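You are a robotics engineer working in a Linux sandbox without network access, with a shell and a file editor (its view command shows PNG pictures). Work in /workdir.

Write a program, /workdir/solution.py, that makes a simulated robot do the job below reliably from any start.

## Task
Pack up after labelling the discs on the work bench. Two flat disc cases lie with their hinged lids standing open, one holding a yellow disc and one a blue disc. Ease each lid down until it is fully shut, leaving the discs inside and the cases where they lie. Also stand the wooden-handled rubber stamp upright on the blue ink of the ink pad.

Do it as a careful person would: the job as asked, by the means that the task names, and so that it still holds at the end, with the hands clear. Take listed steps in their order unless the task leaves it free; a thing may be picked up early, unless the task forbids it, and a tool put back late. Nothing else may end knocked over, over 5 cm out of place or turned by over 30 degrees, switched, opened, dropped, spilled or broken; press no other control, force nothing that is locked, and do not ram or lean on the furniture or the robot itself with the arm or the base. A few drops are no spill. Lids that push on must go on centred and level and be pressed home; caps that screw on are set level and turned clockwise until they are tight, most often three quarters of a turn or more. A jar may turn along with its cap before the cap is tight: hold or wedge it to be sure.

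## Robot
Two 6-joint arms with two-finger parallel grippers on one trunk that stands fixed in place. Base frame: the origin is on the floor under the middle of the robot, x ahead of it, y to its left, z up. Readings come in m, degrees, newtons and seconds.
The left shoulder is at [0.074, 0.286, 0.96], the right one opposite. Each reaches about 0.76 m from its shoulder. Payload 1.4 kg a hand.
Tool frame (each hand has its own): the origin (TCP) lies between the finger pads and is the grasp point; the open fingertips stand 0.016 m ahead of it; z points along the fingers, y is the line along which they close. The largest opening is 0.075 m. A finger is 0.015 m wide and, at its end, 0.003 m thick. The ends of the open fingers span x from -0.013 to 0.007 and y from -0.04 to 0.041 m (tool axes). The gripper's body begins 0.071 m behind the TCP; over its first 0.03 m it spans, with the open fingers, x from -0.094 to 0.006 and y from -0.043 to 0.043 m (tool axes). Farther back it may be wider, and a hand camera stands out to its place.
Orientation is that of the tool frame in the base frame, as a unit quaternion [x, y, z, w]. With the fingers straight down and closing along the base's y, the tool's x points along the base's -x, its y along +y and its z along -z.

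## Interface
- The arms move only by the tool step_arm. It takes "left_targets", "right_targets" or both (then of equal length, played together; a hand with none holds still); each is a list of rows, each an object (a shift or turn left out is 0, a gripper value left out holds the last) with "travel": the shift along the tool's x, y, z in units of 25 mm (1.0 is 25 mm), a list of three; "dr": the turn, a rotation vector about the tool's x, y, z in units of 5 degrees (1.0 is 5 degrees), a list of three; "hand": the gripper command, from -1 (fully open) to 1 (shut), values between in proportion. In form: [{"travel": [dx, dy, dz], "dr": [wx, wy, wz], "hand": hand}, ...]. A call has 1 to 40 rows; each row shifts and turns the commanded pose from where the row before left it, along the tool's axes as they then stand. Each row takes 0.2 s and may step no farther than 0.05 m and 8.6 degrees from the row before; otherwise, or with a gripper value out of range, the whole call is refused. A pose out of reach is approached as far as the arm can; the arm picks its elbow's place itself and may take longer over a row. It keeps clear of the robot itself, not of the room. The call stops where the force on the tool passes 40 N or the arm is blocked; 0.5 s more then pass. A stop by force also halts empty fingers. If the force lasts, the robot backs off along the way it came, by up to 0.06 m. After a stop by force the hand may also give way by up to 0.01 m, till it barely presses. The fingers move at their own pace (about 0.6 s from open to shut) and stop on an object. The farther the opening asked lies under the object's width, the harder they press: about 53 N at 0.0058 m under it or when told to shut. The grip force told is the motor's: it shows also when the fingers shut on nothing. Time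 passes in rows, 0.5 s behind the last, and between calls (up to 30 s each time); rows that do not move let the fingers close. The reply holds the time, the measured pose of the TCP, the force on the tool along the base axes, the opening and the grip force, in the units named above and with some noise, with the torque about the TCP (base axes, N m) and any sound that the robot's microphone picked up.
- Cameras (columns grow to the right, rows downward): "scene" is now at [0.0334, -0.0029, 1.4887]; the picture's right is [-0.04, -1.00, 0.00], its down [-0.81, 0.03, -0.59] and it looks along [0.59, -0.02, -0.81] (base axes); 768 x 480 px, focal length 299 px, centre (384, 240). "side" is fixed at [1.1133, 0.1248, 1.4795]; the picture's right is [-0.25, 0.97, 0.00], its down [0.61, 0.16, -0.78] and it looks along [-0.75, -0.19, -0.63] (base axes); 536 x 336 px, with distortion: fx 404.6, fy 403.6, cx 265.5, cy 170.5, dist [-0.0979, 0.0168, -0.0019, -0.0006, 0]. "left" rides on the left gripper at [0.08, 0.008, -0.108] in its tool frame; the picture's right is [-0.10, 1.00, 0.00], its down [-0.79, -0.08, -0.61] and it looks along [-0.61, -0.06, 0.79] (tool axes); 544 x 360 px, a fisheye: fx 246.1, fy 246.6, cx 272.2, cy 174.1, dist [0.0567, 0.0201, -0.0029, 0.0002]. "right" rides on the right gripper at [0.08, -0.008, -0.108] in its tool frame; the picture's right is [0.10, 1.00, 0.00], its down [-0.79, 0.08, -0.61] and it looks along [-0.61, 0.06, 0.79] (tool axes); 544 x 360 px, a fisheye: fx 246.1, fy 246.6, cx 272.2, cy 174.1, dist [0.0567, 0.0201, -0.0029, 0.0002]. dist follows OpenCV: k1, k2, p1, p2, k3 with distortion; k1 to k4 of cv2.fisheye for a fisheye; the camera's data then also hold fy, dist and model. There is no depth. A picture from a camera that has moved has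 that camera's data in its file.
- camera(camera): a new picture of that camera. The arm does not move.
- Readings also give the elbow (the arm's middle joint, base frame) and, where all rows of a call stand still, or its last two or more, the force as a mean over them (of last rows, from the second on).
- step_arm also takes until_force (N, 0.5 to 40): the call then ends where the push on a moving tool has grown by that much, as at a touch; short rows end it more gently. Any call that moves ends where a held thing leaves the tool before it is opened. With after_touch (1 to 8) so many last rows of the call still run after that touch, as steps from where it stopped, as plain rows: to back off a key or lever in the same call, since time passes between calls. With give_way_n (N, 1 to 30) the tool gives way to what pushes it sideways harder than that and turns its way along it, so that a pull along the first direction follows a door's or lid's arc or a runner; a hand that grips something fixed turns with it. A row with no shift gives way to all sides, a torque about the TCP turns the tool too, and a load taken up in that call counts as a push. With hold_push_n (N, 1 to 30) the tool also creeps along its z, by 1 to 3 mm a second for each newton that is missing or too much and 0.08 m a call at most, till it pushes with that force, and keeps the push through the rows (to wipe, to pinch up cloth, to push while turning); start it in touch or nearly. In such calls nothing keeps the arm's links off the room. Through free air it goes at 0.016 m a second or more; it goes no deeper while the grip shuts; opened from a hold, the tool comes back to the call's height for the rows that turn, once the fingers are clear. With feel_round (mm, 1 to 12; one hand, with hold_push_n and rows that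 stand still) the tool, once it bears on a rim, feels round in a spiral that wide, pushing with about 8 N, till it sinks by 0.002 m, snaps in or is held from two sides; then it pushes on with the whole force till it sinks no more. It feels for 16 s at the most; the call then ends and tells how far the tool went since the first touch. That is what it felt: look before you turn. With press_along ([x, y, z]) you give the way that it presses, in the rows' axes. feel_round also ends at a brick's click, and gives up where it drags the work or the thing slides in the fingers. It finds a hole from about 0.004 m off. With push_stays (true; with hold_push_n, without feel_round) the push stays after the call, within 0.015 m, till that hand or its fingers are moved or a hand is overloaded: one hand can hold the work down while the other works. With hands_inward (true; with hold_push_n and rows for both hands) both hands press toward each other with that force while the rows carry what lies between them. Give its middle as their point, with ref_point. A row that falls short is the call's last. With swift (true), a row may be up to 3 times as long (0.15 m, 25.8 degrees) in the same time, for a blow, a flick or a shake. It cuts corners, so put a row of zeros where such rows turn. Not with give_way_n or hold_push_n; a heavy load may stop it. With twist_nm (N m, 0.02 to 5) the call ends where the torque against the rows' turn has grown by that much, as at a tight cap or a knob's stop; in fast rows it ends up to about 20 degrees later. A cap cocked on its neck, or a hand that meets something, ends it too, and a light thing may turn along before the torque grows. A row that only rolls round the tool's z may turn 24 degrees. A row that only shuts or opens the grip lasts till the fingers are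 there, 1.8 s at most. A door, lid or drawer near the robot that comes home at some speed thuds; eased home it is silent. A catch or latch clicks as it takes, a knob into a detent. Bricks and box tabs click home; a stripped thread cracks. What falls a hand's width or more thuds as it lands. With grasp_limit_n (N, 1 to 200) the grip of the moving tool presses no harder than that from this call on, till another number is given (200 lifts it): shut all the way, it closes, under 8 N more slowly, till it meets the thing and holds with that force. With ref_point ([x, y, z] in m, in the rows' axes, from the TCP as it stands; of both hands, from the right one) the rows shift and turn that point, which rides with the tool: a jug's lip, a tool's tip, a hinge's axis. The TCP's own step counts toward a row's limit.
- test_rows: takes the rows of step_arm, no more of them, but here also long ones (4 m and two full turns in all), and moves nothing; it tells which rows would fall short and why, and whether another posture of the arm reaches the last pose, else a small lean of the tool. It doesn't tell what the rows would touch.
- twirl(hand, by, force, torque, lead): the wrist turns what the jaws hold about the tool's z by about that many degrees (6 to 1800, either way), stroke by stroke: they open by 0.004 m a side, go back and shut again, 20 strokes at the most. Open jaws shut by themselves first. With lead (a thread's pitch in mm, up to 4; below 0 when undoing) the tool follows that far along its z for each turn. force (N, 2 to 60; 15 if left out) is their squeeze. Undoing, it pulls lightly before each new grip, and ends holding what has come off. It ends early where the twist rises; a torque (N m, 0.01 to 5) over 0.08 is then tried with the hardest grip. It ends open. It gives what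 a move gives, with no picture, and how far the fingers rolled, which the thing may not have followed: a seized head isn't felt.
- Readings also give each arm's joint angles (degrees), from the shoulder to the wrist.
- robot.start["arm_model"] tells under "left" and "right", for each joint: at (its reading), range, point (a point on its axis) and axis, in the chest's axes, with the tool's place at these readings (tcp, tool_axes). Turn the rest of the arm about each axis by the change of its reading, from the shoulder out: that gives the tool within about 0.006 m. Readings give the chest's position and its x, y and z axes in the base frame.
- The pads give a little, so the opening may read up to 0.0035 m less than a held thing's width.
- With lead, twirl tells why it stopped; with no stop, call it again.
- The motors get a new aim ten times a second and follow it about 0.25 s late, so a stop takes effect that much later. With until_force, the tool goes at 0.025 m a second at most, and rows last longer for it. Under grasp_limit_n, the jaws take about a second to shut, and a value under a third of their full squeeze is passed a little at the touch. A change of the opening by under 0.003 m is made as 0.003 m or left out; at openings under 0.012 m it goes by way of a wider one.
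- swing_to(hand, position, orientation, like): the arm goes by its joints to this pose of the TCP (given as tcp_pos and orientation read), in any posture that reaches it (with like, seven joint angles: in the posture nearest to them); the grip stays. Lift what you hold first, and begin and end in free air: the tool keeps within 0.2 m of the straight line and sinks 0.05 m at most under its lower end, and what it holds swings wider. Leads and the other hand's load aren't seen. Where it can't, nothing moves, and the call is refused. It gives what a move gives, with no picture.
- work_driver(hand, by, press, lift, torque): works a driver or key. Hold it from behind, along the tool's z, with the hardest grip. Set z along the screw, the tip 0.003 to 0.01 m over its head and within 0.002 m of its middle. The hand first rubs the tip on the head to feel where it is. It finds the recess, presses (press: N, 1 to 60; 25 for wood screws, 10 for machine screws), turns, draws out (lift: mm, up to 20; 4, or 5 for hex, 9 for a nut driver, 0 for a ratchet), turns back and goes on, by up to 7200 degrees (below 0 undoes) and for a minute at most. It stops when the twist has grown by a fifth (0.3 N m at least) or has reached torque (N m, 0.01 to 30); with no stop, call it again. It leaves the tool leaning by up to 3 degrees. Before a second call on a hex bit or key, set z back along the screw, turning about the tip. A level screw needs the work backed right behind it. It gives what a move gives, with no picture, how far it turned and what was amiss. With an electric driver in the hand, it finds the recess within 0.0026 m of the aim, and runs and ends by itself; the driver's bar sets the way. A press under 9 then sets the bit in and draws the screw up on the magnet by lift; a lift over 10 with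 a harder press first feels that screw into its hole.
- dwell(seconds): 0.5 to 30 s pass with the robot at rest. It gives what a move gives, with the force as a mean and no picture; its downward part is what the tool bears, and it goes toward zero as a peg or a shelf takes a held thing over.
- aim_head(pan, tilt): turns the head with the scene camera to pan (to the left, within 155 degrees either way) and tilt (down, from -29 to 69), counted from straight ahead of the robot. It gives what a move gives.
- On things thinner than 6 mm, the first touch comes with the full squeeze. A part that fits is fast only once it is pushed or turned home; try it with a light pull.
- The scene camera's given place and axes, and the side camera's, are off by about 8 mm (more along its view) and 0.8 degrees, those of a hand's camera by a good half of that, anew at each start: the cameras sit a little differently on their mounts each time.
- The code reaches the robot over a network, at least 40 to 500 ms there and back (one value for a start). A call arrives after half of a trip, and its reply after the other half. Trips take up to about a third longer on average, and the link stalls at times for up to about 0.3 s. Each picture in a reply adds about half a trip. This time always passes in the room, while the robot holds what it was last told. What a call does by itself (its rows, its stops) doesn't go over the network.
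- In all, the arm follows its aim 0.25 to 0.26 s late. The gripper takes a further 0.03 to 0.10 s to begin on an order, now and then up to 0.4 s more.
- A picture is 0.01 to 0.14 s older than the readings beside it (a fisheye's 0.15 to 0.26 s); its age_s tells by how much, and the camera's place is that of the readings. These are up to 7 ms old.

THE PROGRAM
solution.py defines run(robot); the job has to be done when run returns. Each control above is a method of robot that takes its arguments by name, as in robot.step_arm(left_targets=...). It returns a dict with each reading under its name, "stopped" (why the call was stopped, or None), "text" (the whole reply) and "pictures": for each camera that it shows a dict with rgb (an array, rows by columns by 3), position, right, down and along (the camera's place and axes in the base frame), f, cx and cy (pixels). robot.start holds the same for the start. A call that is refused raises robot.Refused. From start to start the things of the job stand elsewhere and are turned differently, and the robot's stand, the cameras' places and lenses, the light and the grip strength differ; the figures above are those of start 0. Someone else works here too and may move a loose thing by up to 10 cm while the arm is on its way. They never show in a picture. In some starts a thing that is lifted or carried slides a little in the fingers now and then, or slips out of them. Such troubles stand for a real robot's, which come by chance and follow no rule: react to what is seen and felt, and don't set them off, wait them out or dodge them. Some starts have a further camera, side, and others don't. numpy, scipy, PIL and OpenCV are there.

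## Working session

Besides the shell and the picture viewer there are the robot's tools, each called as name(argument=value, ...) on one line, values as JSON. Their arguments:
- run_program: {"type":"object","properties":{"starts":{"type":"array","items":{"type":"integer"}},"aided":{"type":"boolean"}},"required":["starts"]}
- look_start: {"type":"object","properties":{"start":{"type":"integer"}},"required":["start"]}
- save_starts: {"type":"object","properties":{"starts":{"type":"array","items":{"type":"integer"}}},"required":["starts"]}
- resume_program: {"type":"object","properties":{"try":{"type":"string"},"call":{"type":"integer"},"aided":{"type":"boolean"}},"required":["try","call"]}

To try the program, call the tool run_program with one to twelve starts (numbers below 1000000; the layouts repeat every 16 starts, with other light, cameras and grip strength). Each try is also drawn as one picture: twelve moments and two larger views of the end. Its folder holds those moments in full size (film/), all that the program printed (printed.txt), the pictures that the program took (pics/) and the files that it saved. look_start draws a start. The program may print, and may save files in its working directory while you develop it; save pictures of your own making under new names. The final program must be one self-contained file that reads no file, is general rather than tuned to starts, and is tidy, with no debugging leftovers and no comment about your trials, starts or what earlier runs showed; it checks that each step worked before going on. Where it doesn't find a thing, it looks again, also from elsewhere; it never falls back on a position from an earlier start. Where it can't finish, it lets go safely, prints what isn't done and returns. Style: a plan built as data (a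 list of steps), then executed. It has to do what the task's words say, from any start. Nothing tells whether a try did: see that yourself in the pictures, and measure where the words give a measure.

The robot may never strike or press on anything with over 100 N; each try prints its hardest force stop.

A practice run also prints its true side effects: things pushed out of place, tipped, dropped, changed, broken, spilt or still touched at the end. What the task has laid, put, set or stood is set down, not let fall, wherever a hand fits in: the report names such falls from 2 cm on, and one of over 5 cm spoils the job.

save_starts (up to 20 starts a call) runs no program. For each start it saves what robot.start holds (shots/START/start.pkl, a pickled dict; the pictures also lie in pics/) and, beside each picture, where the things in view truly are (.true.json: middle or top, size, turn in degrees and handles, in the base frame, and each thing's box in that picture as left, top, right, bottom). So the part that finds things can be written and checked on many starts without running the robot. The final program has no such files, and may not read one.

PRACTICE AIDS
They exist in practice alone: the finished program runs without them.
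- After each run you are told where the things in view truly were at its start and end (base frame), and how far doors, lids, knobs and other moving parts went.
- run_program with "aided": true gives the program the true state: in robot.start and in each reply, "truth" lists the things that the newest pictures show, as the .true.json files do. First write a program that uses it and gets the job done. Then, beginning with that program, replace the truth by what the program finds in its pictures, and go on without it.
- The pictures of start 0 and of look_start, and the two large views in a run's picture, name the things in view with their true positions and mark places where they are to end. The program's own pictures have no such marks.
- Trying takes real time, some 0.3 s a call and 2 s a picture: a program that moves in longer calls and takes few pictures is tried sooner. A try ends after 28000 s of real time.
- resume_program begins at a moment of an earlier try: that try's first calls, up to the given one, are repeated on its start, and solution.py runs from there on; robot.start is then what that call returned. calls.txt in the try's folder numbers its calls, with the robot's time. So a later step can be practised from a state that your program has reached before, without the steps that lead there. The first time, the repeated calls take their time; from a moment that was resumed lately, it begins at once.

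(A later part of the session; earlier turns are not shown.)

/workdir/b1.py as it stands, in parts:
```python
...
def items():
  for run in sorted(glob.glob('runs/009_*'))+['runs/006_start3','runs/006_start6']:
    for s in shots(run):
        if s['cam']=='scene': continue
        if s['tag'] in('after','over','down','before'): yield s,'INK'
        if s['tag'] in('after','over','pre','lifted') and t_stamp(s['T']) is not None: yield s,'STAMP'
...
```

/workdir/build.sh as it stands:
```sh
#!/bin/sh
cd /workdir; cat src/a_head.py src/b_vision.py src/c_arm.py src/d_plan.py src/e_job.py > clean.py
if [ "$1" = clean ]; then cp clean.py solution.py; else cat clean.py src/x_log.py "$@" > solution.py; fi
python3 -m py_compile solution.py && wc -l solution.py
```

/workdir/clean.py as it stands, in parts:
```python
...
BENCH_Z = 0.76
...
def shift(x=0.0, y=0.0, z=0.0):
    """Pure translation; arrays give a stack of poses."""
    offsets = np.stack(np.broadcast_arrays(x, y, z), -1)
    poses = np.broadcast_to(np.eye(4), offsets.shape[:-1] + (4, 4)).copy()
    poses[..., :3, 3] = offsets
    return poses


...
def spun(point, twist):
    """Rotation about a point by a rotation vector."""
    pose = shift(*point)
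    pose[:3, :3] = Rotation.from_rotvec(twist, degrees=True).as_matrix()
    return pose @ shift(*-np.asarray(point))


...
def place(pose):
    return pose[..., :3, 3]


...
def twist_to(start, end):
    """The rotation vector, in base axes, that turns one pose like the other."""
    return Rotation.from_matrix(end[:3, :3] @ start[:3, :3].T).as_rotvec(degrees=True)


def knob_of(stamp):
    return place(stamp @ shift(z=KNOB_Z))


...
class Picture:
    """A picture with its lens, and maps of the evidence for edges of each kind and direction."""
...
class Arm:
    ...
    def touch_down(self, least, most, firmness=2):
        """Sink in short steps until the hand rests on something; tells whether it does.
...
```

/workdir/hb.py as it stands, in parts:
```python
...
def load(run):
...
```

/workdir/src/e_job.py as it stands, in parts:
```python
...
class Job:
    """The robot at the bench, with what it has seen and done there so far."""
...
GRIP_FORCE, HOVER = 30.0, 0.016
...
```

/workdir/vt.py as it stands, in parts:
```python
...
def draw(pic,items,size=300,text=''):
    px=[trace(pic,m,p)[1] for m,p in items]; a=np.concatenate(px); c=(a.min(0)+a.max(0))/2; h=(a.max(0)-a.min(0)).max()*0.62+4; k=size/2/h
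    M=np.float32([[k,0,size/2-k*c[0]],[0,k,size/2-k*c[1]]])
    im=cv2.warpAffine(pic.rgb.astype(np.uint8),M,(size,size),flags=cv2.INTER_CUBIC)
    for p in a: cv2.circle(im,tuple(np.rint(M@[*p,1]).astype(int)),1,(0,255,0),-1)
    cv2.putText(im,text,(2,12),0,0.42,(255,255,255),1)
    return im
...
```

```bash
cd /workdir && cat src/e_job.py src/x_log.py; cat rp.sh
```

```text
# ---------------------------------------------------------------- what the robot knows of the bench

HEAD_VIEWS = ((0, 55), (18, 48), (-18, 62))
COLOURS = ("yellow", "blue")


class Job:
    """The robot at the bench, with what it has seen and done there so far."""

    def __init__(self, robot):
        self.link = Link(robot)
        self.arms = [Arm(self.link, side) for side in ("left", "right")]
        self.head_view = None
        self.cases, self.latched = {}, set()

    def head_picture(self, view=HEAD_VIEWS[0]):
        if view != self.head_view:
            self.link.call("aim_head", pan=view[0], tilt=view[1])
            self.head_view = view
        return self.link.picture("scene")

    def views(self):
        """Pictures of the bench from one place after another."""
        for view in HEAD_VIEWS:
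            yield self.head_picture(view)
        if "side" in self.link.cameras:
            yield self.link.picture("side")
        for arm in self.arms:
            arm.travel(arm.lookout)
            picture = arm.picture()
            arm.park()
            yield picture

    def find(self, what, finder, first=None):
        """Look, in the given picture first, until the finder tells where the thing is."""
        for picture in itertools.chain([first] if first else [], self.views()):
            pose = finder(picture)
            if pose is not None:
                return pose
        raise Setback(f"{what} is not to be seen")

    def obstacles(self, ink=None, stamp=None, but=None):
        things = [(case, CASE_BOX if colour in self.latched else OPEN_CASE_BOX)
                  for colour, case in self.cases.items() if colour != but]
        things += [(ink, PAD_BOX), (ink, PAD_LID_BOX), (stamp, STAMP_BOX)]
        return [(pose, box) for pose, box in things if pose is not None]

    def check_cameras(self):
        """Let each hand's camera see the open fingers against the bench."""
        for arm in self.arms:
            arm.picture()

    def clear_hands(self):
        """Set down whatever is held, draw back from the bench and park."""
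        for arm in self.arms:
            if arm.holding:
                arm.touch_down(0.01, 0.06)
            if 0.004 < arm.gap < KNOB_WIDTH + 0.005:
                arm.grip(NARROW_OPENING)
            if arm.pose[2, 3] < BENCH_Z + 0.14:
                arm.follow([backed_off(arm.pose, STAND_OFF)], step=0.012)
            arm.park()


# ---------------------------------------------------------------- shutting a case

def shut_lid(job, colour):
    """Lead the lid down along its arc with the shut fingertips, until its catch takes."""
    picture = job.head_picture()
    for disc in COLOURS:
        case = find_open_case(picture, disc)
        if case is not None:
            job.cases[disc] = case
            job.latched.discard(disc)
    if colour not in job.cases:
        job.cases[colour] = job.find(f"the {colour} disc", partial(find_open_case, colour=colour))
    case = job.cases[colour]
    arm, attitude = plan_push(job.arms, case, job.obstacles(find_ink(picture), find_stamp(picture), but=colour))
    path = push_path(case, attitude)

    arm.travel(shift(z=0.09) @ path[0], opening=0.0)
    for pose in (arm.aim, path[0]):
        arm.move([pose, pose], step=0.02)
        seen = find_open_case(job.head_picture(), colour)
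        if seen is not None and apart(seen, case) > 0.015:
            raise Setback("the case has been moved")

    job.link.sounds.clear()
    arm.move(path[1:], step=0.007)
    for _ in range(4):
        if not job.link.heard("click"):
            job.link.call("dwell", seconds=1.0)
    if job.link.heard("click") or arm.touch_down(0.008, 0.04, firmness=6):
        job.latched.add(colour)


def lid_is_shut(job, colour):
    return colour in job.latched and find_open_case(job.head_picture(), colour) is None


# ---------------------------------------------------------------- moving the stamp

GRIP_FORCE, HOVER = 30.0, 0.016


def sight_stamp(arm, expected, reach, turns=(0,)):
    """Where the hand's camera sees the resting stamp; a slight lean is the soft arm's, not its own."""
    match = search_near(arm.picture(), CLOSE_STAMP, expected, reach, turns, tilt=8.0)
    if match.score < 0.46 or np.linalg.norm(knob_of(match.pose) - knob_of(expected)) > 0.05:
        raise Setback("the stamp is not where it was")
    lean = twist_to(expected, match.pose) * (1, 1, 0)
    if np.linalg.norm(arm.droop - lean) > 14:
        return match.pose
    arm.droop = arm.droop - lean
    return spun(place(arm.pose), -lean) @ match.pose


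def take_stamp(arm, stamp, grasp, opening):
    """Close in on the stamp look by look, pinch it and tell where it then is."""
    for distance in (STAND_OFF, 0.03, 0.0, 0.0, 0.0, 0.0):
        arm.reach([backed_off(stamp @ grasp, distance)], opening=opening)
        stamp = sight_stamp(arm, stamp, 0.015)
        miss = np.linalg.norm(place(stamp @ grasp) - place(arm.pose))
        if miss < 0.0035:
            break
    if miss > 0.007:
        raise Setback("the fingers do not settle round the stamp")
    arm.grip(0.0, grasp_limit_n=GRIP_FORCE)
    if not arm.holding:
        raise Setback("the fingers missed the stamp")
    return stamp


class Load:
    """The stamp in a hand, with its pose in the tool's frame."""

    def __init__(self, arm, stamp):
        self.arm, self.in_tool = arm, np.linalg.inv(arm.pose) @ stamp

    @property
    def pose(self):
        return self.arm.pose @ self.in_tool

    @property
    def grasp(self):
        return np.linalg.inv(self.in_tool)

    def look(self):
        """A picture from the hand, in which the stamp is measured anew: it may have slid."""
        picture = self.arm.picture()
        if not self.arm.holding:
            raise Setback("the stamp slipped out of the fingers")
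        match = search_near(picture, CLOSE_STAMP, self.pose, 0.012, (-24, -12, 0, 12, 24), self.arm.pose[:3, 1], 8.0)
        if match.score > 0.46:
            self.in_tool = np.linalg.inv(self.arm.pose) @ match.pose
        return picture

    def carry_to(self, target):
        self.arm.reach([carried(self.pose) @ self.grasp], tolerance=0.004, step=0.008)
        self.look()
        self.arm.reach(carry_path(self.pose, target, 0.008, 3.0) @ self.grasp, tolerance=0.004)

    def nudge_to(self, wanted, obstacles):
        """Correct the stamp's place, and as much of its attitude as the arm and the room allow."""
        stamp, arm = self.pose, self.arm
        for share in (1.0, 0.6, 0.3, 0.0):
            change = shift(*place(wanted) - place(stamp)) @ spun(place(stamp), share * twist_to(stamp, wanted))
            if np.isfinite(strain(arm, (shift(z=-HOVER) @ change @ arm.pose)[None, None], KNOB_WIDTH, obstacles)[0]):
                break
        arm.move([change @ arm.aim] * 2, step=0.008, swing=3.0)

    def set_down(self, target):
        height = lowest(self.pose) - lowest(target)
        if not self.arm.touch_down(height - 0.008, height + 0.03):
            raise Setback("the stamp found nothing to rest on")
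        self.arm.grip(FULL_OPENING)


def sight_ink(picture, expected, stamp):
    """Where the hand's camera sees the ink past the held stamp, or None."""
    handle = np.concatenate([circle(8) * radius + (0, 0, z) for z, radius in zip(HANDLE_Z, HANDLE_R)])
    for part in (STAMP_HULL[STAMP_HULL[:, 2] < KNOB_Z], handle):
        picture.blank(INK.cue, carry(stamp, part))
    match = search_near(picture, INK, expected, 0.03, (-6, 0, 6))
    return match.pose if match.score > 0.42 else None


def retarget(load, ink, obstacles):
    """The easiest pose on the ink for the grasp in hand, else one on a bare spot of the bench."""
    spots = [(pose, 100.0) for pose in bench_poses(load.pose, STANDING, obstacles, 6)]
    cost, target = min(((extra + delivery_strain(load.arm, load.pose, pose, load.grasp[None], obstacles)[0], pose)
                        for pose, extra in ink_targets(ink) + spots), key=lambda option: option[0])
    if not np.isfinite(cost):
        raise Setback("the stamp cannot be taken anywhere with this grasp")
    return target


def deliver(job, load, target, ink):
    """Carry the stamp to the target, follow the ink if it is moved, centre the stamp and set it down.

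    The target and the ink are as the head sees them, the aim is the target as the hand sees it.
    """
    aim = target
    load.carry_to(aim)
    for _ in range(7):
        on_ink = np.linalg.inv(ink) @ target if apart(target, ink) < 0.01 else None
        seen = None if on_ink is None else find_ink(job.head_picture())
        if seen is not None and (apart(seen, ink) > 0.015 or abs(wrap(heading(seen) - heading(ink), 180)) > 8):
            ink = seen
            aim = target = retarget(load, ink, job.obstacles(ink))
            load.carry_to(aim)
            continue
        picture = load.look()
        close = None if on_ink is None else sight_ink(picture, aim @ np.linalg.inv(on_ink), load.pose)
        aim = aim if close is None else close @ on_ink
        if apart(load.pose, aim) < (0.01 if close is None else 0.003) and np.linalg.norm(twist_to(load.pose, aim)) < 6:
            break
        load.nudge_to(shift(z=HOVER) @ aim, job.obstacles(ink))
    load.set_down(aim)


def stand_stamp(job):
    """Take the stamp and stand it on the ink, or set it down on the way there."""
    picture = job.head_picture()
    ink = job.find("the ink", find_ink, picture)
    obstacles = job.obstacles(ink)
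    found = job.find("the stamp", partial(find_stamp, things=obstacles), picture)
    arm, grasp, _, _ = plan_stamp_move(job.arms, job.arms, found, ink, obstacles)
    arm.travel(backed_off(found @ grasp, STAND_OFF), opening=FULL_OPENING)
    arm.reach([arm.aim], tolerance=0.005)

    stamp = sight_stamp(arm, found, 0.035, (-24, -16, -8, 0, 8, 16, 24))
    found = resting(stamp, np.r_[place(found @ shift(*STAMP_MIDDLE))[:2], lowest(found)])
    _, grasp, target, _ = plan_stamp_move([arm], job.arms, found, ink, obstacles)
    if np.linalg.norm(twist_to(arm.aim, stamp @ grasp)) > 25:
        arm.travel(backed_off(stamp @ grasp, STAND_OFF))
        stamp = sight_stamp(arm, stamp, 0.035)
    opening = max((FULL_OPENING, 0.06, NARROW_OPENING),
                  key=lambda width: min(0.012, round(clearance(found @ grasp, width, obstacles), 3)))
    deliver(job, Load(arm, take_stamp(arm, stamp, grasp, opening)), target, ink)


def stamp_is_on_ink(job):
    for view in HEAD_VIEWS:
        picture = job.head_picture(view)
        ink = find_ink(picture)
        if ink is not None:
            stamp = find_stamp_on_ink(picture, ink)
            return (stamp is not None and abs(stamp[0, 3]) < 0.018 and abs(stamp[1, 3]) < 0.014
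                    and abs(wrap(heading(stamp), 180)) < 30)
    return False


# ---------------------------------------------------------------- the plan

Step = namedtuple("Step", "goal act check attempts")

PLAN = [
    Step("shut the case of the yellow disc",
         partial(shut_lid, colour="yellow"), partial(lid_is_shut, colour="yellow"), 3),
    Step("shut the case of the blue disc",
         partial(shut_lid, colour="blue"), partial(lid_is_shut, colour="blue"), 3),
    Step("stand the stamp on the ink", stand_stamp, stamp_is_on_ink, 12),
]


def attempt(action, job):
    """What the action gives, or None after telling what set it back."""
    try:
        return action(job)
    except Setback as setback:
        print(f"Setback: {setback}")
        return None


def run(robot):
    job = Job(robot)
    attempt(Job.check_cameras, job)
    attempt(Job.clear_hands, job)
    for step in PLAN:
        for _ in range(step.attempts):
            attempt(step.act, job)
            attempt(Job.clear_hands, job)
            if attempt(step.check, job):
                break
    undone = [step.goal for step in PLAN if not attempt(step.check, job)]
    print("Not done: " + "; ".join(undone) if undone else "Both cases are shut and the stamp stands on the ink.")

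# ==== development wrapper (not part of the solution)
import pickle as _pickle, time as _time
np.set_printoptions(precision=1,suppress=True,linewidth=200)
_OUT=open('rep.txt','w'); _REC=None
class _Rec:
    def __init__(s, robot):
        s._r=robot; s.start=robot.start; s.Refused=robot.Refused; s.log=[('start',{},robot.start)]; s.T={}; s.t=0; s.rd=dict(robot.start); s._see(robot.start)
    def _see(s,r):
        s.t=r.get('time_s',s.t); s.rd.update(r)
        for t in r.get('truth',[]) or []:
            s.T[t['name']+('/top' if 'top' in t else '')]=t
    def __getattr__(s,n):
        f=getattr(s._r,n)
        def g(**k):
            r=f(**k); s.log.append((n,k,r)); s._see(r)
            if r.get('stopped') or r.get('heard'): _say('  !!',n,r.get('stopped'),r.get('heard'))
            return r
        return g
def lean(pose): return math.degrees(math.acos(np.clip(pose[2, 2], -1.0, 1.0)))
def _say(*a): print('%5.0f #%d'%(_REC.t,len(_REC.log)-1),*a,file=_OUT,flush=True)
def _P(p):
    if p is None: return 'None'
    if isinstance(p,Picture): return ''
    if isinstance(p,Match): return '%.2f %s'%(p.score,_P(p.pose))
    if isinstance(p,Transfer): return '%s cost %.1f %stilt %.0f -> %s'%(p.arm.side,p.cost,'BLOCK ' if p.grasp[2,3]<0.03 else '',math.degrees(math.atan2(-p.grasp[2,0],-p.grasp[2,2])),_P(p.target))
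    if isinstance(p,np.ndarray) and p.shape==(4,4): return '(%.0f %.0f %.0f h%.0f l%.0f)'%(*1000*place(p),heading(p),lean(p))
    return str(p)
def _wrap(name,extra=None,owner=None):
    f=getattr(owner,name) if owner else globals()[name]
    def g(*a,**k):
        t=_time.process_time()
        try: r=f(*a,**k)
        except Setback as e: _say(name,'SETBACK',e); raise
        _say(name,_P(r),extra(r,*a,**k) if extra else '','[%.1fs]'%(_time.process_time()-t))
        return r
    if owner: setattr(owner,name,g)
    else: globals()[name]=g
def _near(r,pic,model,exp,*a,**k):
    _REC.log.append(('note',dict(tag='fit',model=model.cue,pose=r.pose,score=r.score,expected=exp),{}))
    t=_REC.T.get('rubber stamp')
    return '%s d %s'%(model.cue,1000*(place(r.pose@shift(*model.middle))-place(exp@shift(*model.middle))))+(' TRUE %s tilt %s'%(t['handles'][0],t['tilt']) if t and model.cue=='plain' else '')
_wrap('find_ink'); _wrap('find_stamp'); _wrap('find_stamp_on_ink'); _wrap('plan_stamp_move'); _wrap('search_near',_near); _wrap('retarget')
_sm=stamp_matches
def stamp_matches(p):
    r=_sm(p); _say('  stamp_matches',_P(r[0]) if r else None,'next %.2f'%max([m.score for m in r if apart(m.pose,r[0].pose)>0.06],default=0)); return r
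_wrap('take_stamp',lambda r,arm,*a:'droop %s gap %.4f kit %s'%(arm.droop,arm.gap,1000*knob_of(np.linalg.inv(arm.pose)@r)))
_wrap('look',lambda r,l:'gap %.4f kit %s pose %s'%(l.arm.gap,1000*knob_of(l.in_tool),_P(l.pose)),Load)
_wrap('touch_down',lambda r,a,*x,**k:'%s lag %s'%(np.array(x)*1000,1000*(place(a.pose)-place(a.aim))),Arm)
_run=run
def run(robot):
    global _REC
    _REC=_Rec(robot)
    try: _run(_REC)
    finally: _pickle.dump(_REC.log,open('log.pkl','wb'))
#!/bin/sh
grep -v "stamp_matches\|find_ink" runs/$1/rep.txt | sed 's/<<run_path.*> gap/gap/; s/ \[[0-9.]*s\]$//; s/search_near //' | cut -c1-150
```

```bash
cd /workdir && ./rp.sh 015_start25; echo; ./rp.sh 015_start29; cat runs/014_start25/calls.txt | sed -n 38,60p
```

```text
   10 #6 find_stamp (396 9 760 h123 l0) 
   36 #13   !! dwell None click
   43 #17 find_stamp (396 10 760 h122 l0) 
   68 #23   !! step_arm None click
   75 #27 find_stamp (396 10 760 h122 l0) 
   75 #27 plan_stamp_move right cost 0.5 tilt 60 -> (686 -48 774 h73 l0) 
   88 #31 0.55 (384 14 763 h121 l5) plain d [-8.8  0.6  2.3] TRUE [0.394, 0.007, 0.821] tilt 0
   88 #31 plan_stamp_move right cost 0.5 tilt 60 -> (686 -48 774 h73 l0) 
   95 #37 0.58 (392 6 759 h121 l1) plain d [ 1.1 -1.3 -0. ] TRUE [0.394, 0.007, 0.821] tilt 0
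   99 #41 0.62 (389 6 761 h120 l0) plain d [-1.7  0.9  1.8] TRUE [0.394, 0.007, 0.821] tilt 0
  101 #44 0.60 (390 9 761 h122 l2) plain d [-0.2  0.6 -0.2] TRUE [0.394, 0.007, 0.821] tilt 0
  106 #45 take_stamp (389 7 761 h122 l0) droop [-5.  -1.9  0. ] gap 0.0297 kit [-1.2  1.3 -2.8]
  109 #49 0.58 (389 6 796 h124 l1) plain d [ 0.4 -1.   0.4] TRUE [0.394, 0.007, 0.855] tilt 2
  109 #49 look  gap 0.0297 kit [-1.1  0.6 -3.7] pose (389 6 796 h124 l1)
  120 #54 0.59 (689 -49 795 h70 l2) plain d [ 0.7 -0.4 -0.8] TRUE [0.687, -0.048, 0.856] tilt 2
  120 #54 look  gap 0.0295 kit [-0.7  0.  -2.9] pose (689 -49 795 h70 l2)
  120 #55 0.45 (680 -61 776 h-107 l1) ink d [ -6.  -12.7   1.6]
  124 #59 0.58 (679 -62 778 h73 l2) plain d [-0.7  0.7  0.3] TRUE [0.679, -0.057, 0.838] tilt 4
  124 #59 look  gap 0.0295 kit [-0.8  0.9 -3.3] pose (679 -62 778 h73 l2)
  124 #60 0.52 (684 -55 774 h-108 l3) ink d [ 4.   6.5 -1.6]
  128 #64 0.57 (684 -58 788 h75 l3) plain d [-0.6 -0.5 -0.2] TRUE [0.683, -0.056, 0.848] tilt 3
  128 #64 look  gap 0.0295 kit [-0.2  0.7 -3.8] pose (684 -58 788 h75 l3)
  128 #65 0.45 (683 -52 774 h-108 l3) ink d [-1.   2.7 -0.3]
  132 #69 0.55 (687 -51 805 h72 l3) plain d [-0.2 -0.1  0.1] TRUE [0.687, -0.048, 0.867] tilt 4
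  132 #69 look  gap 0.0295 kit [-0.1  0.7 -4.1] pose (687 -51 805 h72 l3)
  132 #70 0.43 (685 -53 772 h-106 l2) ink d [ 2.2 -1.5 -1.8]
  137 #74 0.57 (685 -49 791 h74 l2) plain d [-0.1 -0.3 -0.3] TRUE [0.685, -0.043, 0.852] tilt 6
  137 #74 look  gap 0.0295 kit [ 0.3  0.5 -4. ] pose (685 -49 791 h74 l2)
  137 #75 0.44 (683 -58 774 h-108 l2) ink d [-2.9 -4.6  2.1]
  141 #79 0.58 (682 -56 777 h70 l3) plain d [ 1.1  0.8 -0. ] TRUE [0.682, -0.05, 0.838] tilt 6
  141 #79 look  gap 0.0295 kit [-0.4  0.8 -3. ] pose (682 -56 777 h70 l3)
  141 #80 0.51 (686 -55 773 h-109 l3) ink d [ 3.2  3.2 -0.8]
  145 #84 0.58 (681 -58 780 h73 l3) plain d [-0.7 -0.6  0.6] TRUE [0.681, -0.052, 0.84] tilt 5
  145 #84 look  gap 0.0295 kit [-0.4  0.5 -4.1] pose (681 -58 780 h73 l3)
  145 #85 0.50 (685 -55 774 h-109 l3) ink d [-0.7  0.3  1. ]
  169 #102 touch_down True [15.4 53.4] lag [ 2.   2.1 13. ]
  180 #106 find_stamp_on_ink (-1 8 -0 h-8 l0) 
  180 #109 find_stamp_on_ink (-1 8 0 h-8 l0) 

    8 #6 find_stamp (364 -64 760 h8 l0) 
   32 #13   !! dwell None click
   38 #17 find_stamp (360 -62 760 h-15 l0) 
   62 #23   !! step_arm None click
   69 #27 find_stamp (360 -63 760 h-14 l0) 
   69 #27 plan_stamp_move right cost 0.0 tilt 48 -> (632 -32 774 h-74 l0) 
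   82 #31 0.61 (369 -52 757 h14 l3) plain d [ 6.3 10.1 -3.3] TRUE [0.363, -0.058, 0.821] tilt 0
   82 #31 plan_stamp_move right cost 0.0 tilt 48 -> (632 -32 774 h-74 l0) 
   86 #35 0.55 (361 -54 756 h15 l0) plain d [-1.8 -1.5 -0.2] TRUE [0.363, -0.058, 0.821] tilt 0
   91 #41 0.59 (361 -48 757 h14 l3) plain d [-0.3  1.5  0.5] TRUE [0.363, -0.058, 0.821] tilt 0
   95 #45 0.58 (362 -51 758 h12 l0) plain d [0.8 0.7 1.3] TRUE [0.363, -0.058, 0.821] tilt 0
   99 #46 take_stamp (362 -51 758 h12 l1) droop [-0.7  2.3  0. ] gap 0.0293 kit [-6.2 -4.2 -5.9]
  102 #50 0.60 (360 -49 798 h16 l3) plain d [-4.1 -1.   1.7] TRUE [0.36, -0.058, 0.861] tilt 2
  102 #50 look  gap 0.0293 kit [-7.6  0.1 -7. ] pose (360 -49 798 h16 l3)
  113 #57 0.61 (628 -37 794 h-74 l4) plain d [-1.1 -0.3  0.5] TRUE [0.632, -0.04, 0.851] tilt 5
  113 #57 look  gap 0.0293 kit [-7.2  0.1 -8.1] pose (628 -37 794 h-74 l4)
  113 #58 0.57 (640 -20 774 h-74 l3) ink d [ 8.  12.9 -0. ]
  117 #62 0.60 (639 -22 791 h-75 l5) plain d [4.7 1.2 1. ] TRUE [0.641, -0.027, 0.846] tilt 2
  117 #62 look  gap 0.0293 kit [-11.1   0.2  -5.1] pose (639 -22 791 h-75 l5)
  117 #63 0.60 (640 -19 775 h-74 l2) ink d [-0.1  0.4  1. ]
  120 #67 0.63 (642 -19 780 h-73 l5) plain d [-4.2 -1.4 -1. ] TRUE [0.639, -0.026, 0.835] tilt 2
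  120 #67 look  gap 0.0293 kit [-7.6 -0.1 -8.1] pose (642 -19 780 h-73 l5)
  120 #68 0.61 (641 -17 777 h-74 l2) ink d [1.5 1.9 1.9]
  124 #70 touch_down True [-5.8 32.2] lag [ 0.4 -2.8 -4.3]
  134 #74 find_stamp_on_ink (2 5 -0 h1 l0) 
  134 #77 find_stamp_on_ink (2 6 0 h180 l0) 
38 97.1 s step_arm
39 98.3 s step_arm
40 98.7 s camera
41 102.5 s step_arm
42 105.1 s step_arm
43 106.6 s step_arm
44 109.4 s step_arm
45 111.9 s step_arm
46 116.3 s step_arm
47 116.6 s camera
48 118.8 s camera
49 133.5 s camera
50 135.3 s camera
51 148.6 s camera
52 150.4 s camera
53 163.9 s camera
54 165.5 s camera
55 179.1 s camera
56 181.0 s camera
57 194.2 s camera
58 196.0 s camera
59 208.2 s camera
60 209.9 s camera
```

```bash
cd /workdir && python3 - <<'EOF'
import re
p='src/e_job.py'; s=open(p).read()
s=s.replace("""        if not self.arm.touch_down(height - 0.008, height + 0.03):""","""        if not self.arm.touch_down(max(height - 0.008, 0.003), height + 0.03):""")
s=s.replace("""        stamp, arm = self.pose, self.arm
        for share in (1.0, 0.6, 0.3, 0.0):
            change = shift(*place(wanted) - place(stamp)) @ spun(place(stamp), share * twist_to(stamp, wanted))
""","""        stamp, arm = self.pose, self.arm
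        way = (place(wanted) - place(stamp)) * (1, 1, 0.5)
        for share in (1.0, 0.6, 0.3, 0.0):
            change = shift(*way) @ spun(place(stamp), share * twist_to(stamp, wanted))
""")
s=s.replace("GRIP_FORCE, HOVER = 30.0, 0.016","GRIP_FORCE, HOVER = 30.0, 0.02")
s=s.replace("(0.01 if close is None else 0.003)","(0.01 if close is None else 0.004)")
open(p,'w').write(s)
EOF
cat > src/x_resume.py <<'EOF'
PLAN=PLAN[2:]
_init=Job.__init__
def _i(self,robot):
    _init(self,robot)
    self.cases={'yellow':shift(*CASES[0],BENCH_Z),'blue':shift(*CASES[1],BENCH_Z)}; self.latched={'yellow','blue'}
Job.__init__=_i
EOF
ls runs/014_start25; cat runs/014_start25/printed.txt | head -30; cat shots/25/pics/000_scene.true.json | head -60
```

```text
calls.txt
film
film.png
log.pkl
pics
printed.txt
rep.txt
solution.py
Setback: the right arm was stopped: stopped in row 6 (right hand): the held thing left the tool; the commanded pose is now the measured one
Setback: no hand can take the stamp to the ink
Setback: no hand can take the stamp to the ink
Setback: no hand can take the stamp to the ink
Setback: no hand can take the stamp to the ink
Setback: no hand can take the stamp to the ink
Setback: no hand can take the stamp to the ink
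Not done: stand the stamp on the inkcat: shots/25/pics/000_scene.true.json: No such file or directory
```

```bash
cd /workdir && ls shots | tr '\n' ' '; python3 - <<'EOF'
import pickle
log=pickle.load(open('runs/014_start25/log.pkl','rb'))
for t in log[0][2]['truth']: print(t)
calls=[l for l in log if l[0]!='note']
for i in (46,47,48):
    print(i,calls[i][0],{k:v for k,v in calls[i][2].items() if k in('left_tcp_pos','right_tcp_pos','right_finger_gap','left_finger_gap')})
for t in calls[47][2].get('truth',[]): print(t)
EOF
```

```text
0 1 10 100 101 102 103 104 105 106 107 108 109 11 110 111 112 113 114 115 116 117 118 119 12 120 121 122 123 124 125 126 127 128 129 13 130 131 132 133 134 135 136 137 138 139 14 15 2 3 4 5 6 7 8 9 {'name': 'mix disc case lid', 'centre': [0.5, -0.297, 0.833], 'handles': [[0.5, -0.308, 0.894]], 'moves': 'turns', 'axis': [1.0, 0.0, 0.0], 'pivot': [0.5, -0.286, 0.77], 'now': 100.0, 'shut_open': [0.0, 170.0]}
{'name': 'backup disc case lid', 'centre': [0.5, 0.053, 0.833], 'handles': [[0.5, 0.042, 0.894]], 'moves': 'turns', 'axis': [1.0, 0.0, 0.0], 'pivot': [0.5, 0.064, 0.77], 'now': 100.0, 'shut_open': [0.0, 170.0]}
{'name': 'rubber stamp', 'centre': [0.394, 0.007, 0.799], 'size': [0.062, 0.032, 0.078], 'yaw': 120.0, 'tilt': 0, 'foot_top_z': [0.76, 0.838], 'handles': [[0.394, 0.007, 0.821]]}
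{'name': 'ink pad', 'top': [0.683, -0.052, 0.774], 'size': [0.096, 0.058], 'yaw': 73.0}
{'name': 'backup disc case', 'centre': [0.5, 0.122, 0.764], 'size': [0.125, 0.142, 0.008], 'yaw': -180.0, 'tilt': 0, 'foot_top_z': [0.76, 0.768]}
{'name': 'backup disc', 'centre': [0.5, 0.13, 0.765], 'size': [0.12, 0.12, 0.001], 'yaw': -180.0, 'tilt': 0, 'foot_top_z': [0.764, 0.765]}
{'name': 'mix disc case', 'centre': [0.5, -0.228, 0.764], 'size': [0.125, 0.142, 0.008], 'yaw': -180.0, 'tilt': 0, 'foot_top_z': [0.76, 0.768]}
{'name': 'mix disc', 'centre': [0.5, -0.22, 0.765], 'size': [0.12, 0.12, 0.001], 'yaw': -180.0, 'tilt': 0, 'foot_top_z': [0.764, 0.765]}
46 step_arm {'left_tcp_pos': [0.2429, 0.4503, 1.0183], 'left_finger_gap': 0.0, 'right_tcp_pos': [0.2405, -0.4494, 1.0168], 'right_finger_gap': 0.0}
47 camera {}
48 camera {}
{'name': 'mix disc case lid', 'centre': [0.5, -0.222, 0.77], 'handles': [[0.5, -0.16, 0.77]], 'moves': 'turns', 'axis': [1.0, 0.0, 0.0], 'pivot': [0.5, -0.286, 0.77], 'now': -0.0, 'shut_open': [0.0, 170.0]}
{'name': 'backup disc case lid', 'centre': [0.5, 0.129, 0.77], 'handles': [[0.5, 0.19, 0.77]], 'moves': 'turns', 'axis': [1.0, 0.0, 0.0], 'pivot': [0.5, 0.064, 0.77], 'now': -0.0, 'shut_open': [0.0, 170.0]}
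{'name': 'rubber stamp', 'centre': [0.472, 0.017, 0.776], 'size': [0.062, 0.032, 0.078], 'yaw': 103.0, 'tilt': 89, 'foot_top_z': [0.759, 0.792], 'handles': [[0.493, 0.022, 0.776]]}
{'name': 'ink pad', 'top': [0.683, -0.052, 0.774], 'size': [0.096, 0.058], 'yaw': 73.0}
{'name': 'mix disc case', 'centre': [0.5, -0.228, 0.764], 'size': [0.125, 0.142, 0.008], 'yaw': -180.0, 'tilt': 0, 'foot_top_z': [0.76, 0.768]}
{'name': 'track sheet', 'centre': [0.58, 0.39, 0.76], 'size': [0.148, 0.105, 0.0], 'yaw': -86.0, 'tilt': 0, 'foot_top_z': [0.76, 0.76]}
{'name': 'mix disc', 'centre': [0.5, -0.22, 0.765], 'size': [0.12, 0.12, 0.001], 'yaw': -180.0, 'tilt': 0, 'foot_top_z': [0.764, 0.765]}
```

```bash
cd /workdir && echo "CASES=((0.5,-0.22),(0.5,0.13))" > src/x_cases.py && ./build.sh src/x_cases.py src/x_resume.py
```

```text
1295 solution.py
```

resume_program(try="014_start25", call=46, aided=true)

```text
start 25: the program ran to its end; ended at 545 s after 142 calls; force stops 0; side effects: none; picture: runs/016_start25/film.png
truly, at the start (base frame, m): mix disc case lid middle [0.5, -0.297, 0.833], turned to 100.0 degrees (shut 0.0, open 170.0); backup disc case lid middle [0.5, 0.053, 0.833], turned to 100.0 degrees (shut 0.0, open 170.0); rubber stamp middle [0.394, 0.007, 0.799], turned 120.0 degrees; ink pad top [0.683, -0.052, 0.774], turned 73.0 degrees; backup disc case middle [0.5, 0.122, 0.764], turned -180.0 degrees; backup disc middle [0.5, 0.13, 0.765], turned -180.0 degrees; mix disc case middle [0.5, -0.228, 0.764], turned -180.0 degrees; mix disc middle [0.5, -0.22, 0.765], turned -180.0 degrees
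truly, at the end (base frame, m): mix disc case lid middle [0.5, -0.222, 0.77], turned to -0.0 degrees (shut 0.0, open 170.0); backup disc case lid middle [0.5, 0.129, 0.77], turned to -0.0 degrees (shut 0.0, open 170.0); rubber stamp middle [0.691, -0.05, 0.813], turned 70.0 degrees; ink pad top [0.686, -0.051, 0.774], turned 73.0 degrees; track sheet middle [0.58, 0.39, 0.76], turned -86.0 degrees; mix disc case middle [0.5, -0.228, 0.764], turned -180.0 degrees; mix disc middle [0.5, -0.22, 0.765], turned -180.0 degrees
truly, parts that move: mix disc case lid turns from 0 (shut) to 170 (open) degrees: 100 at the start, -0 to 100 on the way, -0 at the end; backup disc case lid turns from 0 (shut) to 170 (open) degrees: 100 at the start, -0 to 100 on the way, -0 at the end; desk fan vanes turns from 0 (shut) to 180 (open) degrees: -0 at the start, -0 to -0 on the way, -0 at the end; desk fan speed dial turns from 0 (shut) to 120 (open) degrees: 0 at the start, 0 to 0 on the way, 0 at the end; kitchen scale tare button slides from 0 (shut) to 2 (open) mm: -0 at the start, -0 to -0 on the way, -0 at the end; spray bottle trigger turns from 0 (shut) to 20 (open) degrees: -0 at the start, -0 to -0 on the way, -0 at the end
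Setback: the stamp is not where it was
Setback: the stamp is not where it was
Setback: the stamp is not where it was
Setback: the stamp is not where it was
Setback: the left arm was stopped: stopped in row 16 (left hand): the held thing left the tool; the commanded pose is now the measured one
Both cases are shut and the stamp stands on the ink.
```

```bash
cd /workdir && ./rp.sh 016_start25
```

```text
  119 #4 find_stamp (435 11 775 h104 l90) 
  119 #4 plan_stamp_move left cost 28.0 BLOCK tilt -180 -> (342 -30 775 h150 l90) 
  151 #8 0.43 (437 -1 782 h99 l86) plain d [  2.9 -16.8  11.9] TRUE [0.493, 0.022, 0.776] tilt 89
  161 #11 find_stamp_on_ink None 
  161 #12 find_stamp (435 11 775 h104 l90) 
  161 #12 plan_stamp_move left cost 28.0 BLOCK tilt -180 -> (342 -30 775 h150 l90) 
  195 #16 0.44 (436 1 784 h99 l86) plain d [  1.9 -14.5  13.6] TRUE [0.493, 0.022, 0.776] tilt 89
  205 #19 find_stamp_on_ink None 
  205 #20 find_stamp (434 11 775 h103 l90) 
  205 #20 plan_stamp_move left cost 28.0 BLOCK tilt -180 -> (342 -30 775 h150 l90) 
  239 #24 0.45 (436 -1 783 h99 l85) plain d [  2.6 -16.5  12.9] TRUE [0.493, 0.022, 0.776] tilt 89
  249 #27 find_stamp_on_ink None 
  249 #28 find_stamp (435 11 775 h104 l90) 
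  249 #28 plan_stamp_move left cost 28.0 BLOCK tilt -180 -> (342 -30 775 h150 l90) 
  283 #32 0.43 (435 6 786 h94 l87) plain d [  1.8 -15.4  13.8] TRUE [0.493, 0.022, 0.776] tilt 89
  293 #35 find_stamp_on_ink None 
  293 #36 find_stamp (435 11 775 h104 l90) 
  293 #36 plan_stamp_move left cost 28.0 BLOCK tilt -180 -> (342 -30 775 h150 l90) 
  329 #40 0.46 (437 1 784 h96 l87) plain d [  3.7 -18.   11.9] TRUE [0.493, 0.022, 0.776] tilt 89
  329 #40 plan_stamp_move left cost 28.0 BLOCK tilt -180 -> (342 -30 775 h150 l90) 
  345 #43 0.48 (435 -3 783 h99 l88) plain d [ 1.2 -0.2  0.1] TRUE [0.493, 0.022, 0.776] tilt 89
  349 #47 0.54 (433 -1 781 h100 l90) plain d [ 0.8  0.2 -0. ] TRUE [0.493, 0.022, 0.776] tilt 89
  352 #50 0.62 (435 -3 780 h102 l88) plain d [ 1.2 -0.4  0.5] TRUE [0.493, 0.022, 0.776] tilt 89
  354 #53 0.61 (434 -2 781 h101 l90) plain d [-0.   0.3  0.5] TRUE [0.493, 0.022, 0.776] tilt 89
  359 #54 take_stamp (434 -2 781 h101 l90) droop [2.  6.2 0. ] gap 0.0164 kit [22.7 51.4 -4.1]
  364 #59 0.68 (437 -6 816 h104 l94) plain d [ 1.  -0.2 -0.5] TRUE [0.493, 0.022, 0.806] tilt 93
  364 #59 look  gap 0.0164 kit [22.7 52.3 -3.4] pose (437 -6 816 h104 l94)
  371 #63 0.64 (343 -30 811 h150 l86) plain d [ 0.4 -0.3  3.8] TRUE [0.373, 0.034, 0.808] tilt 86
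  371 #63 look  gap 0.0164 kit [19.6 52.5 -5.7] pose (343 -30 811 h150 l86)
  392 #79 touch_down True [26.9 64.9] lag [ 3.6 -5.1 11.8]
  402 #83 find_stamp_on_ink None 
  402 #84 find_stamp (354 -11 775 h159 l90) 
  402 #84 plan_stamp_move left cost 10.4 tilt 69 -> (686 -48 774 h74 l0) 
  423 #88 0.69 (344 -26 786 h155 l98) plain d [ -6.  -17.4   3. ] TRUE [0.375, 0.043, 0.776] tilt 89
  423 #88 plan_stamp_move left cost 10.4 tilt 69 -> (686 -48 774 h74 l0) 
  427 #92 0.64 (344 -12 773 h154 l89) plain d [ 0.2 -0.3  0.9] TRUE [0.375, 0.043, 0.776] tilt 89
  431 #96 0.67 (340 -20 792 h154 l97) plain d [ 2.3 -8.5 10.5] TRUE [0.375, 0.043, 0.776] tilt 89
  434 #99 0.66 (342 -22 796 h155 l98) plain d [ 1.1 -2.5  2.1] TRUE [0.375, 0.043, 0.776] tilt 89
  437 #103 0.64 (341 -22 794 h154 l96) plain d [-0.1  0.1  0.7] TRUE [0.375, 0.043, 0.776] tilt 89
  442 #104 take_stamp (341 -22 795 h154 l97) droop [8.6 1.8 0. ] gap 0.0299 kit [-4.   0.1  4.5]
  444 #108 0.58 (341 -22 813 h155 l96) plain d [ 0.5  0.1 -2.6] TRUE [0.373, 0.043, 0.797] tilt 89
  444 #108 look  gap 0.0299 kit [-5.5 -0.3  6.7] pose (341 -22 813 h155 l96)
  450 #109   !! step_arm stopped in row 16 (left hand): the held thing left the tool; the commanded pose is now the measured one None
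  458 #112 find_stamp_on_ink None 
  458 #113 find_stamp (480 16 760 h142 l0) 
  458 #113 plan_stamp_move right cost 0.5 tilt 60 -> (686 -49 774 h74 l0) 
  472 #117 0.65 (469 20 763 h142 l5) plain d [-7.6  0.2  3.1] TRUE [0.477, 0.012, 0.821] tilt 0
  472 #117 plan_stamp_move right cost 0.5 tilt 60 -> (686 -49 774 h74 l0) 
  478 #122 0.63 (476 11 760 h142 l0) plain d [ 0.5 -1.2  0.7] TRUE [0.477, 0.012, 0.821] tilt 0
  482 #126 0.66 (475 10 762 h143 l2) plain d [-1.5 -2.4  2.2] TRUE [0.477, 0.012, 0.821] tilt 0
  488 #132 0.60 (474 11 762 h145 l1) plain d [-0.6  3.4  0.7] TRUE [0.477, 0.012, 0.821] tilt 0
  492 #136 0.60 (473 12 762 h144 l1) plain d [-0.2 -0.   0.1] TRUE [0.477, 0.012, 0.821] tilt 0
  496 #137 take_stamp (473 11 762 h144 l0) droop [-6.2 -2.2  0. ] gap 0.0295 kit [-0.6  1.5 -2.9]
  499 #141 0.57 (471 9 796 h144 l3) plain d [1.5 0.2 0.3] TRUE [0.476, 0.013, 0.854] tilt 2
  499 #141 look  gap 0.0295 kit [-1.1  0.1 -2.8] pose (471 9 796 h144 l3)
  511 #148 0.62 (689 -48 780 h77 l6) plain d [ -0.1  -2.1 -10. ] TRUE [0.683, -0.049, 0.84] tilt 6
  511 #148 look  gap 0.0293 kit [ 7.9 -1.5  1.7] pose (689 -48 780 h77 l6)
  511 #149 0.44 (687 -57 773 h-107 l4) ink d [ 1.5 -7.6 -1. ]
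  516 #153 0.59 (691 -56 792 h72 l4) plain d [ 0.1  0.7 -0.2] TRUE [0.688, -0.052, 0.853] tilt 2
  516 #153 look  gap 0.0293 kit [ 7.9 -0.9  1.9] pose (691 -56 792 h72 l4)
  516 #154 0.39 (685 -57 773 h-108 l4) ink d [-2.6 -0.3 -0.4]
  531 #164 touch_down True [10.9 48.9] lag [ 5.4 -3.  15.9]
  542 #168 find_stamp_on_ink (-3 7 -0 h174 l0) 
  542 #169 find_stamp_on_ink (-2 6 0 h176 l0) 
```

View /workdir/runs/016_start25/film.png

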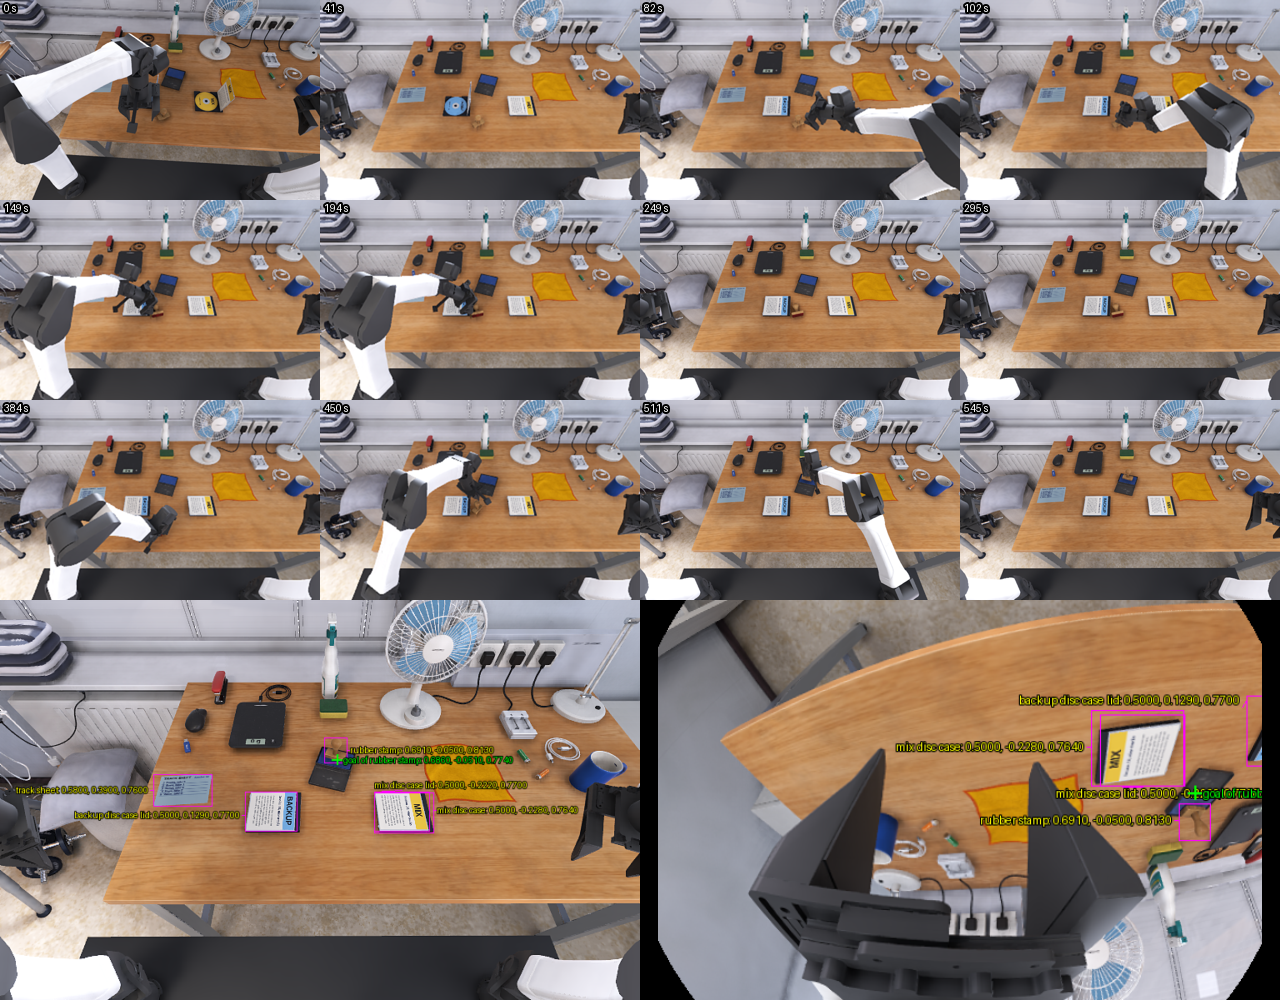

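```bash
cd /workdir && cat vlog.py; python3 vlog.py 016_start25 0 9
```

```text
from vt import *
def fits(run):
    L=pickle.load(open(f'runs/{run}/log.pkl','rb')); pic=None; out=[]; rd={}
    for i,(n,k,r) in enumerate(L):
        if n=='note': out.append((i,pic,k,dict(rd),cam))
        else:
            rd.update({a:b for a,b in r.items() if a!='pictures'})
            if n=='camera': pic=r['pictures'][k['camera']]; cam=k['camera']
    return out
if __name__=='__main__':
    ims=[]
    sel=[int(a) for a in sys.argv[2:]]
    for i,pic,k,rd,cam in fits(sys.argv[1]):
        if sel and not sel[0]<=i<=sel[1]: continue
        ims.append(draw(Picture(pic),[(STAMP if k['model']!='ink' else INK,k['pose'])],300,f"{i} {k['score']:.2f}"))
    sheet(ims,5)
```

View /workdir/pics/a.png

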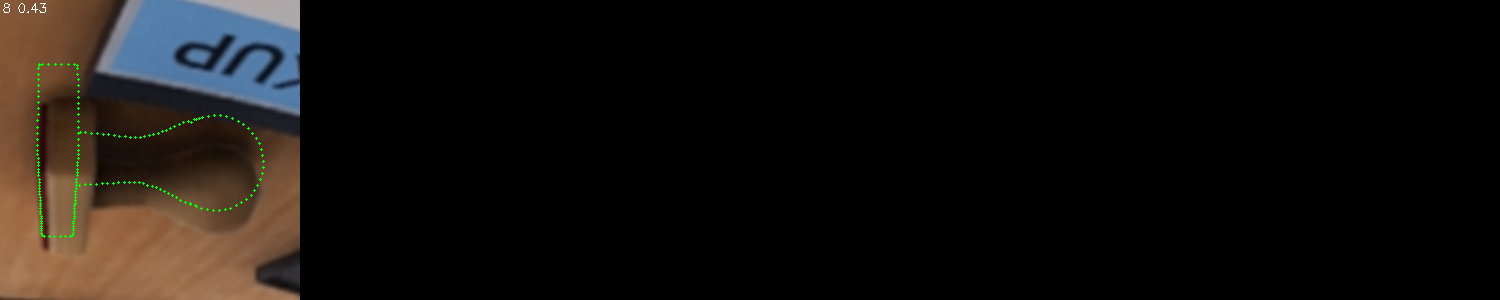

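```bash
cd /workdir && python3 - <<'EOF'
p='src/e_job.py'; s=open(p).read()
s=s.replace("""    if match.score < 0.46 or np.linalg.norm(knob_of(match.pose) - knob_of(expected)) > 0.05:
""","""    least = CLOSE_SCORE if expected[2, 2] > 0.7 else 0.38  # a lying stamp fades into its own shadow
    if match.score < least or np.linalg.norm(knob_of(match.pose) - knob_of(expected)) > 0.05:
""")
s=s.replace("if match.score > 0.46:","if match.score > CLOSE_SCORE:")
s=s.replace("GRIP_FORCE, HOVER = 30.0, 0.02","GRIP_FORCE, HOVER, CLOSE_SCORE = 30.0, 0.02, 0.46")
open(p,'w').write(s)
p='src/x_log.py'; s=open(p).read()
s=s.replace("score=r.score,expected=exp)","score=r.score,expected=exp,eye=pic.eye,axes=pic.axes)")
open(p,'w').write(s)
p='vlog.py'; s=open(p).read()
s=s.replace("        ims.append(draw(Picture(pic),","        P=Picture(pic); P.eye=k.get('eye',P.eye); P.axes=k.get('axes',P.axes)\n        ims.append(draw(P,")
open(p,'w').write(s)
EOF
./build.sh
```

```text
1289 solution.py
```

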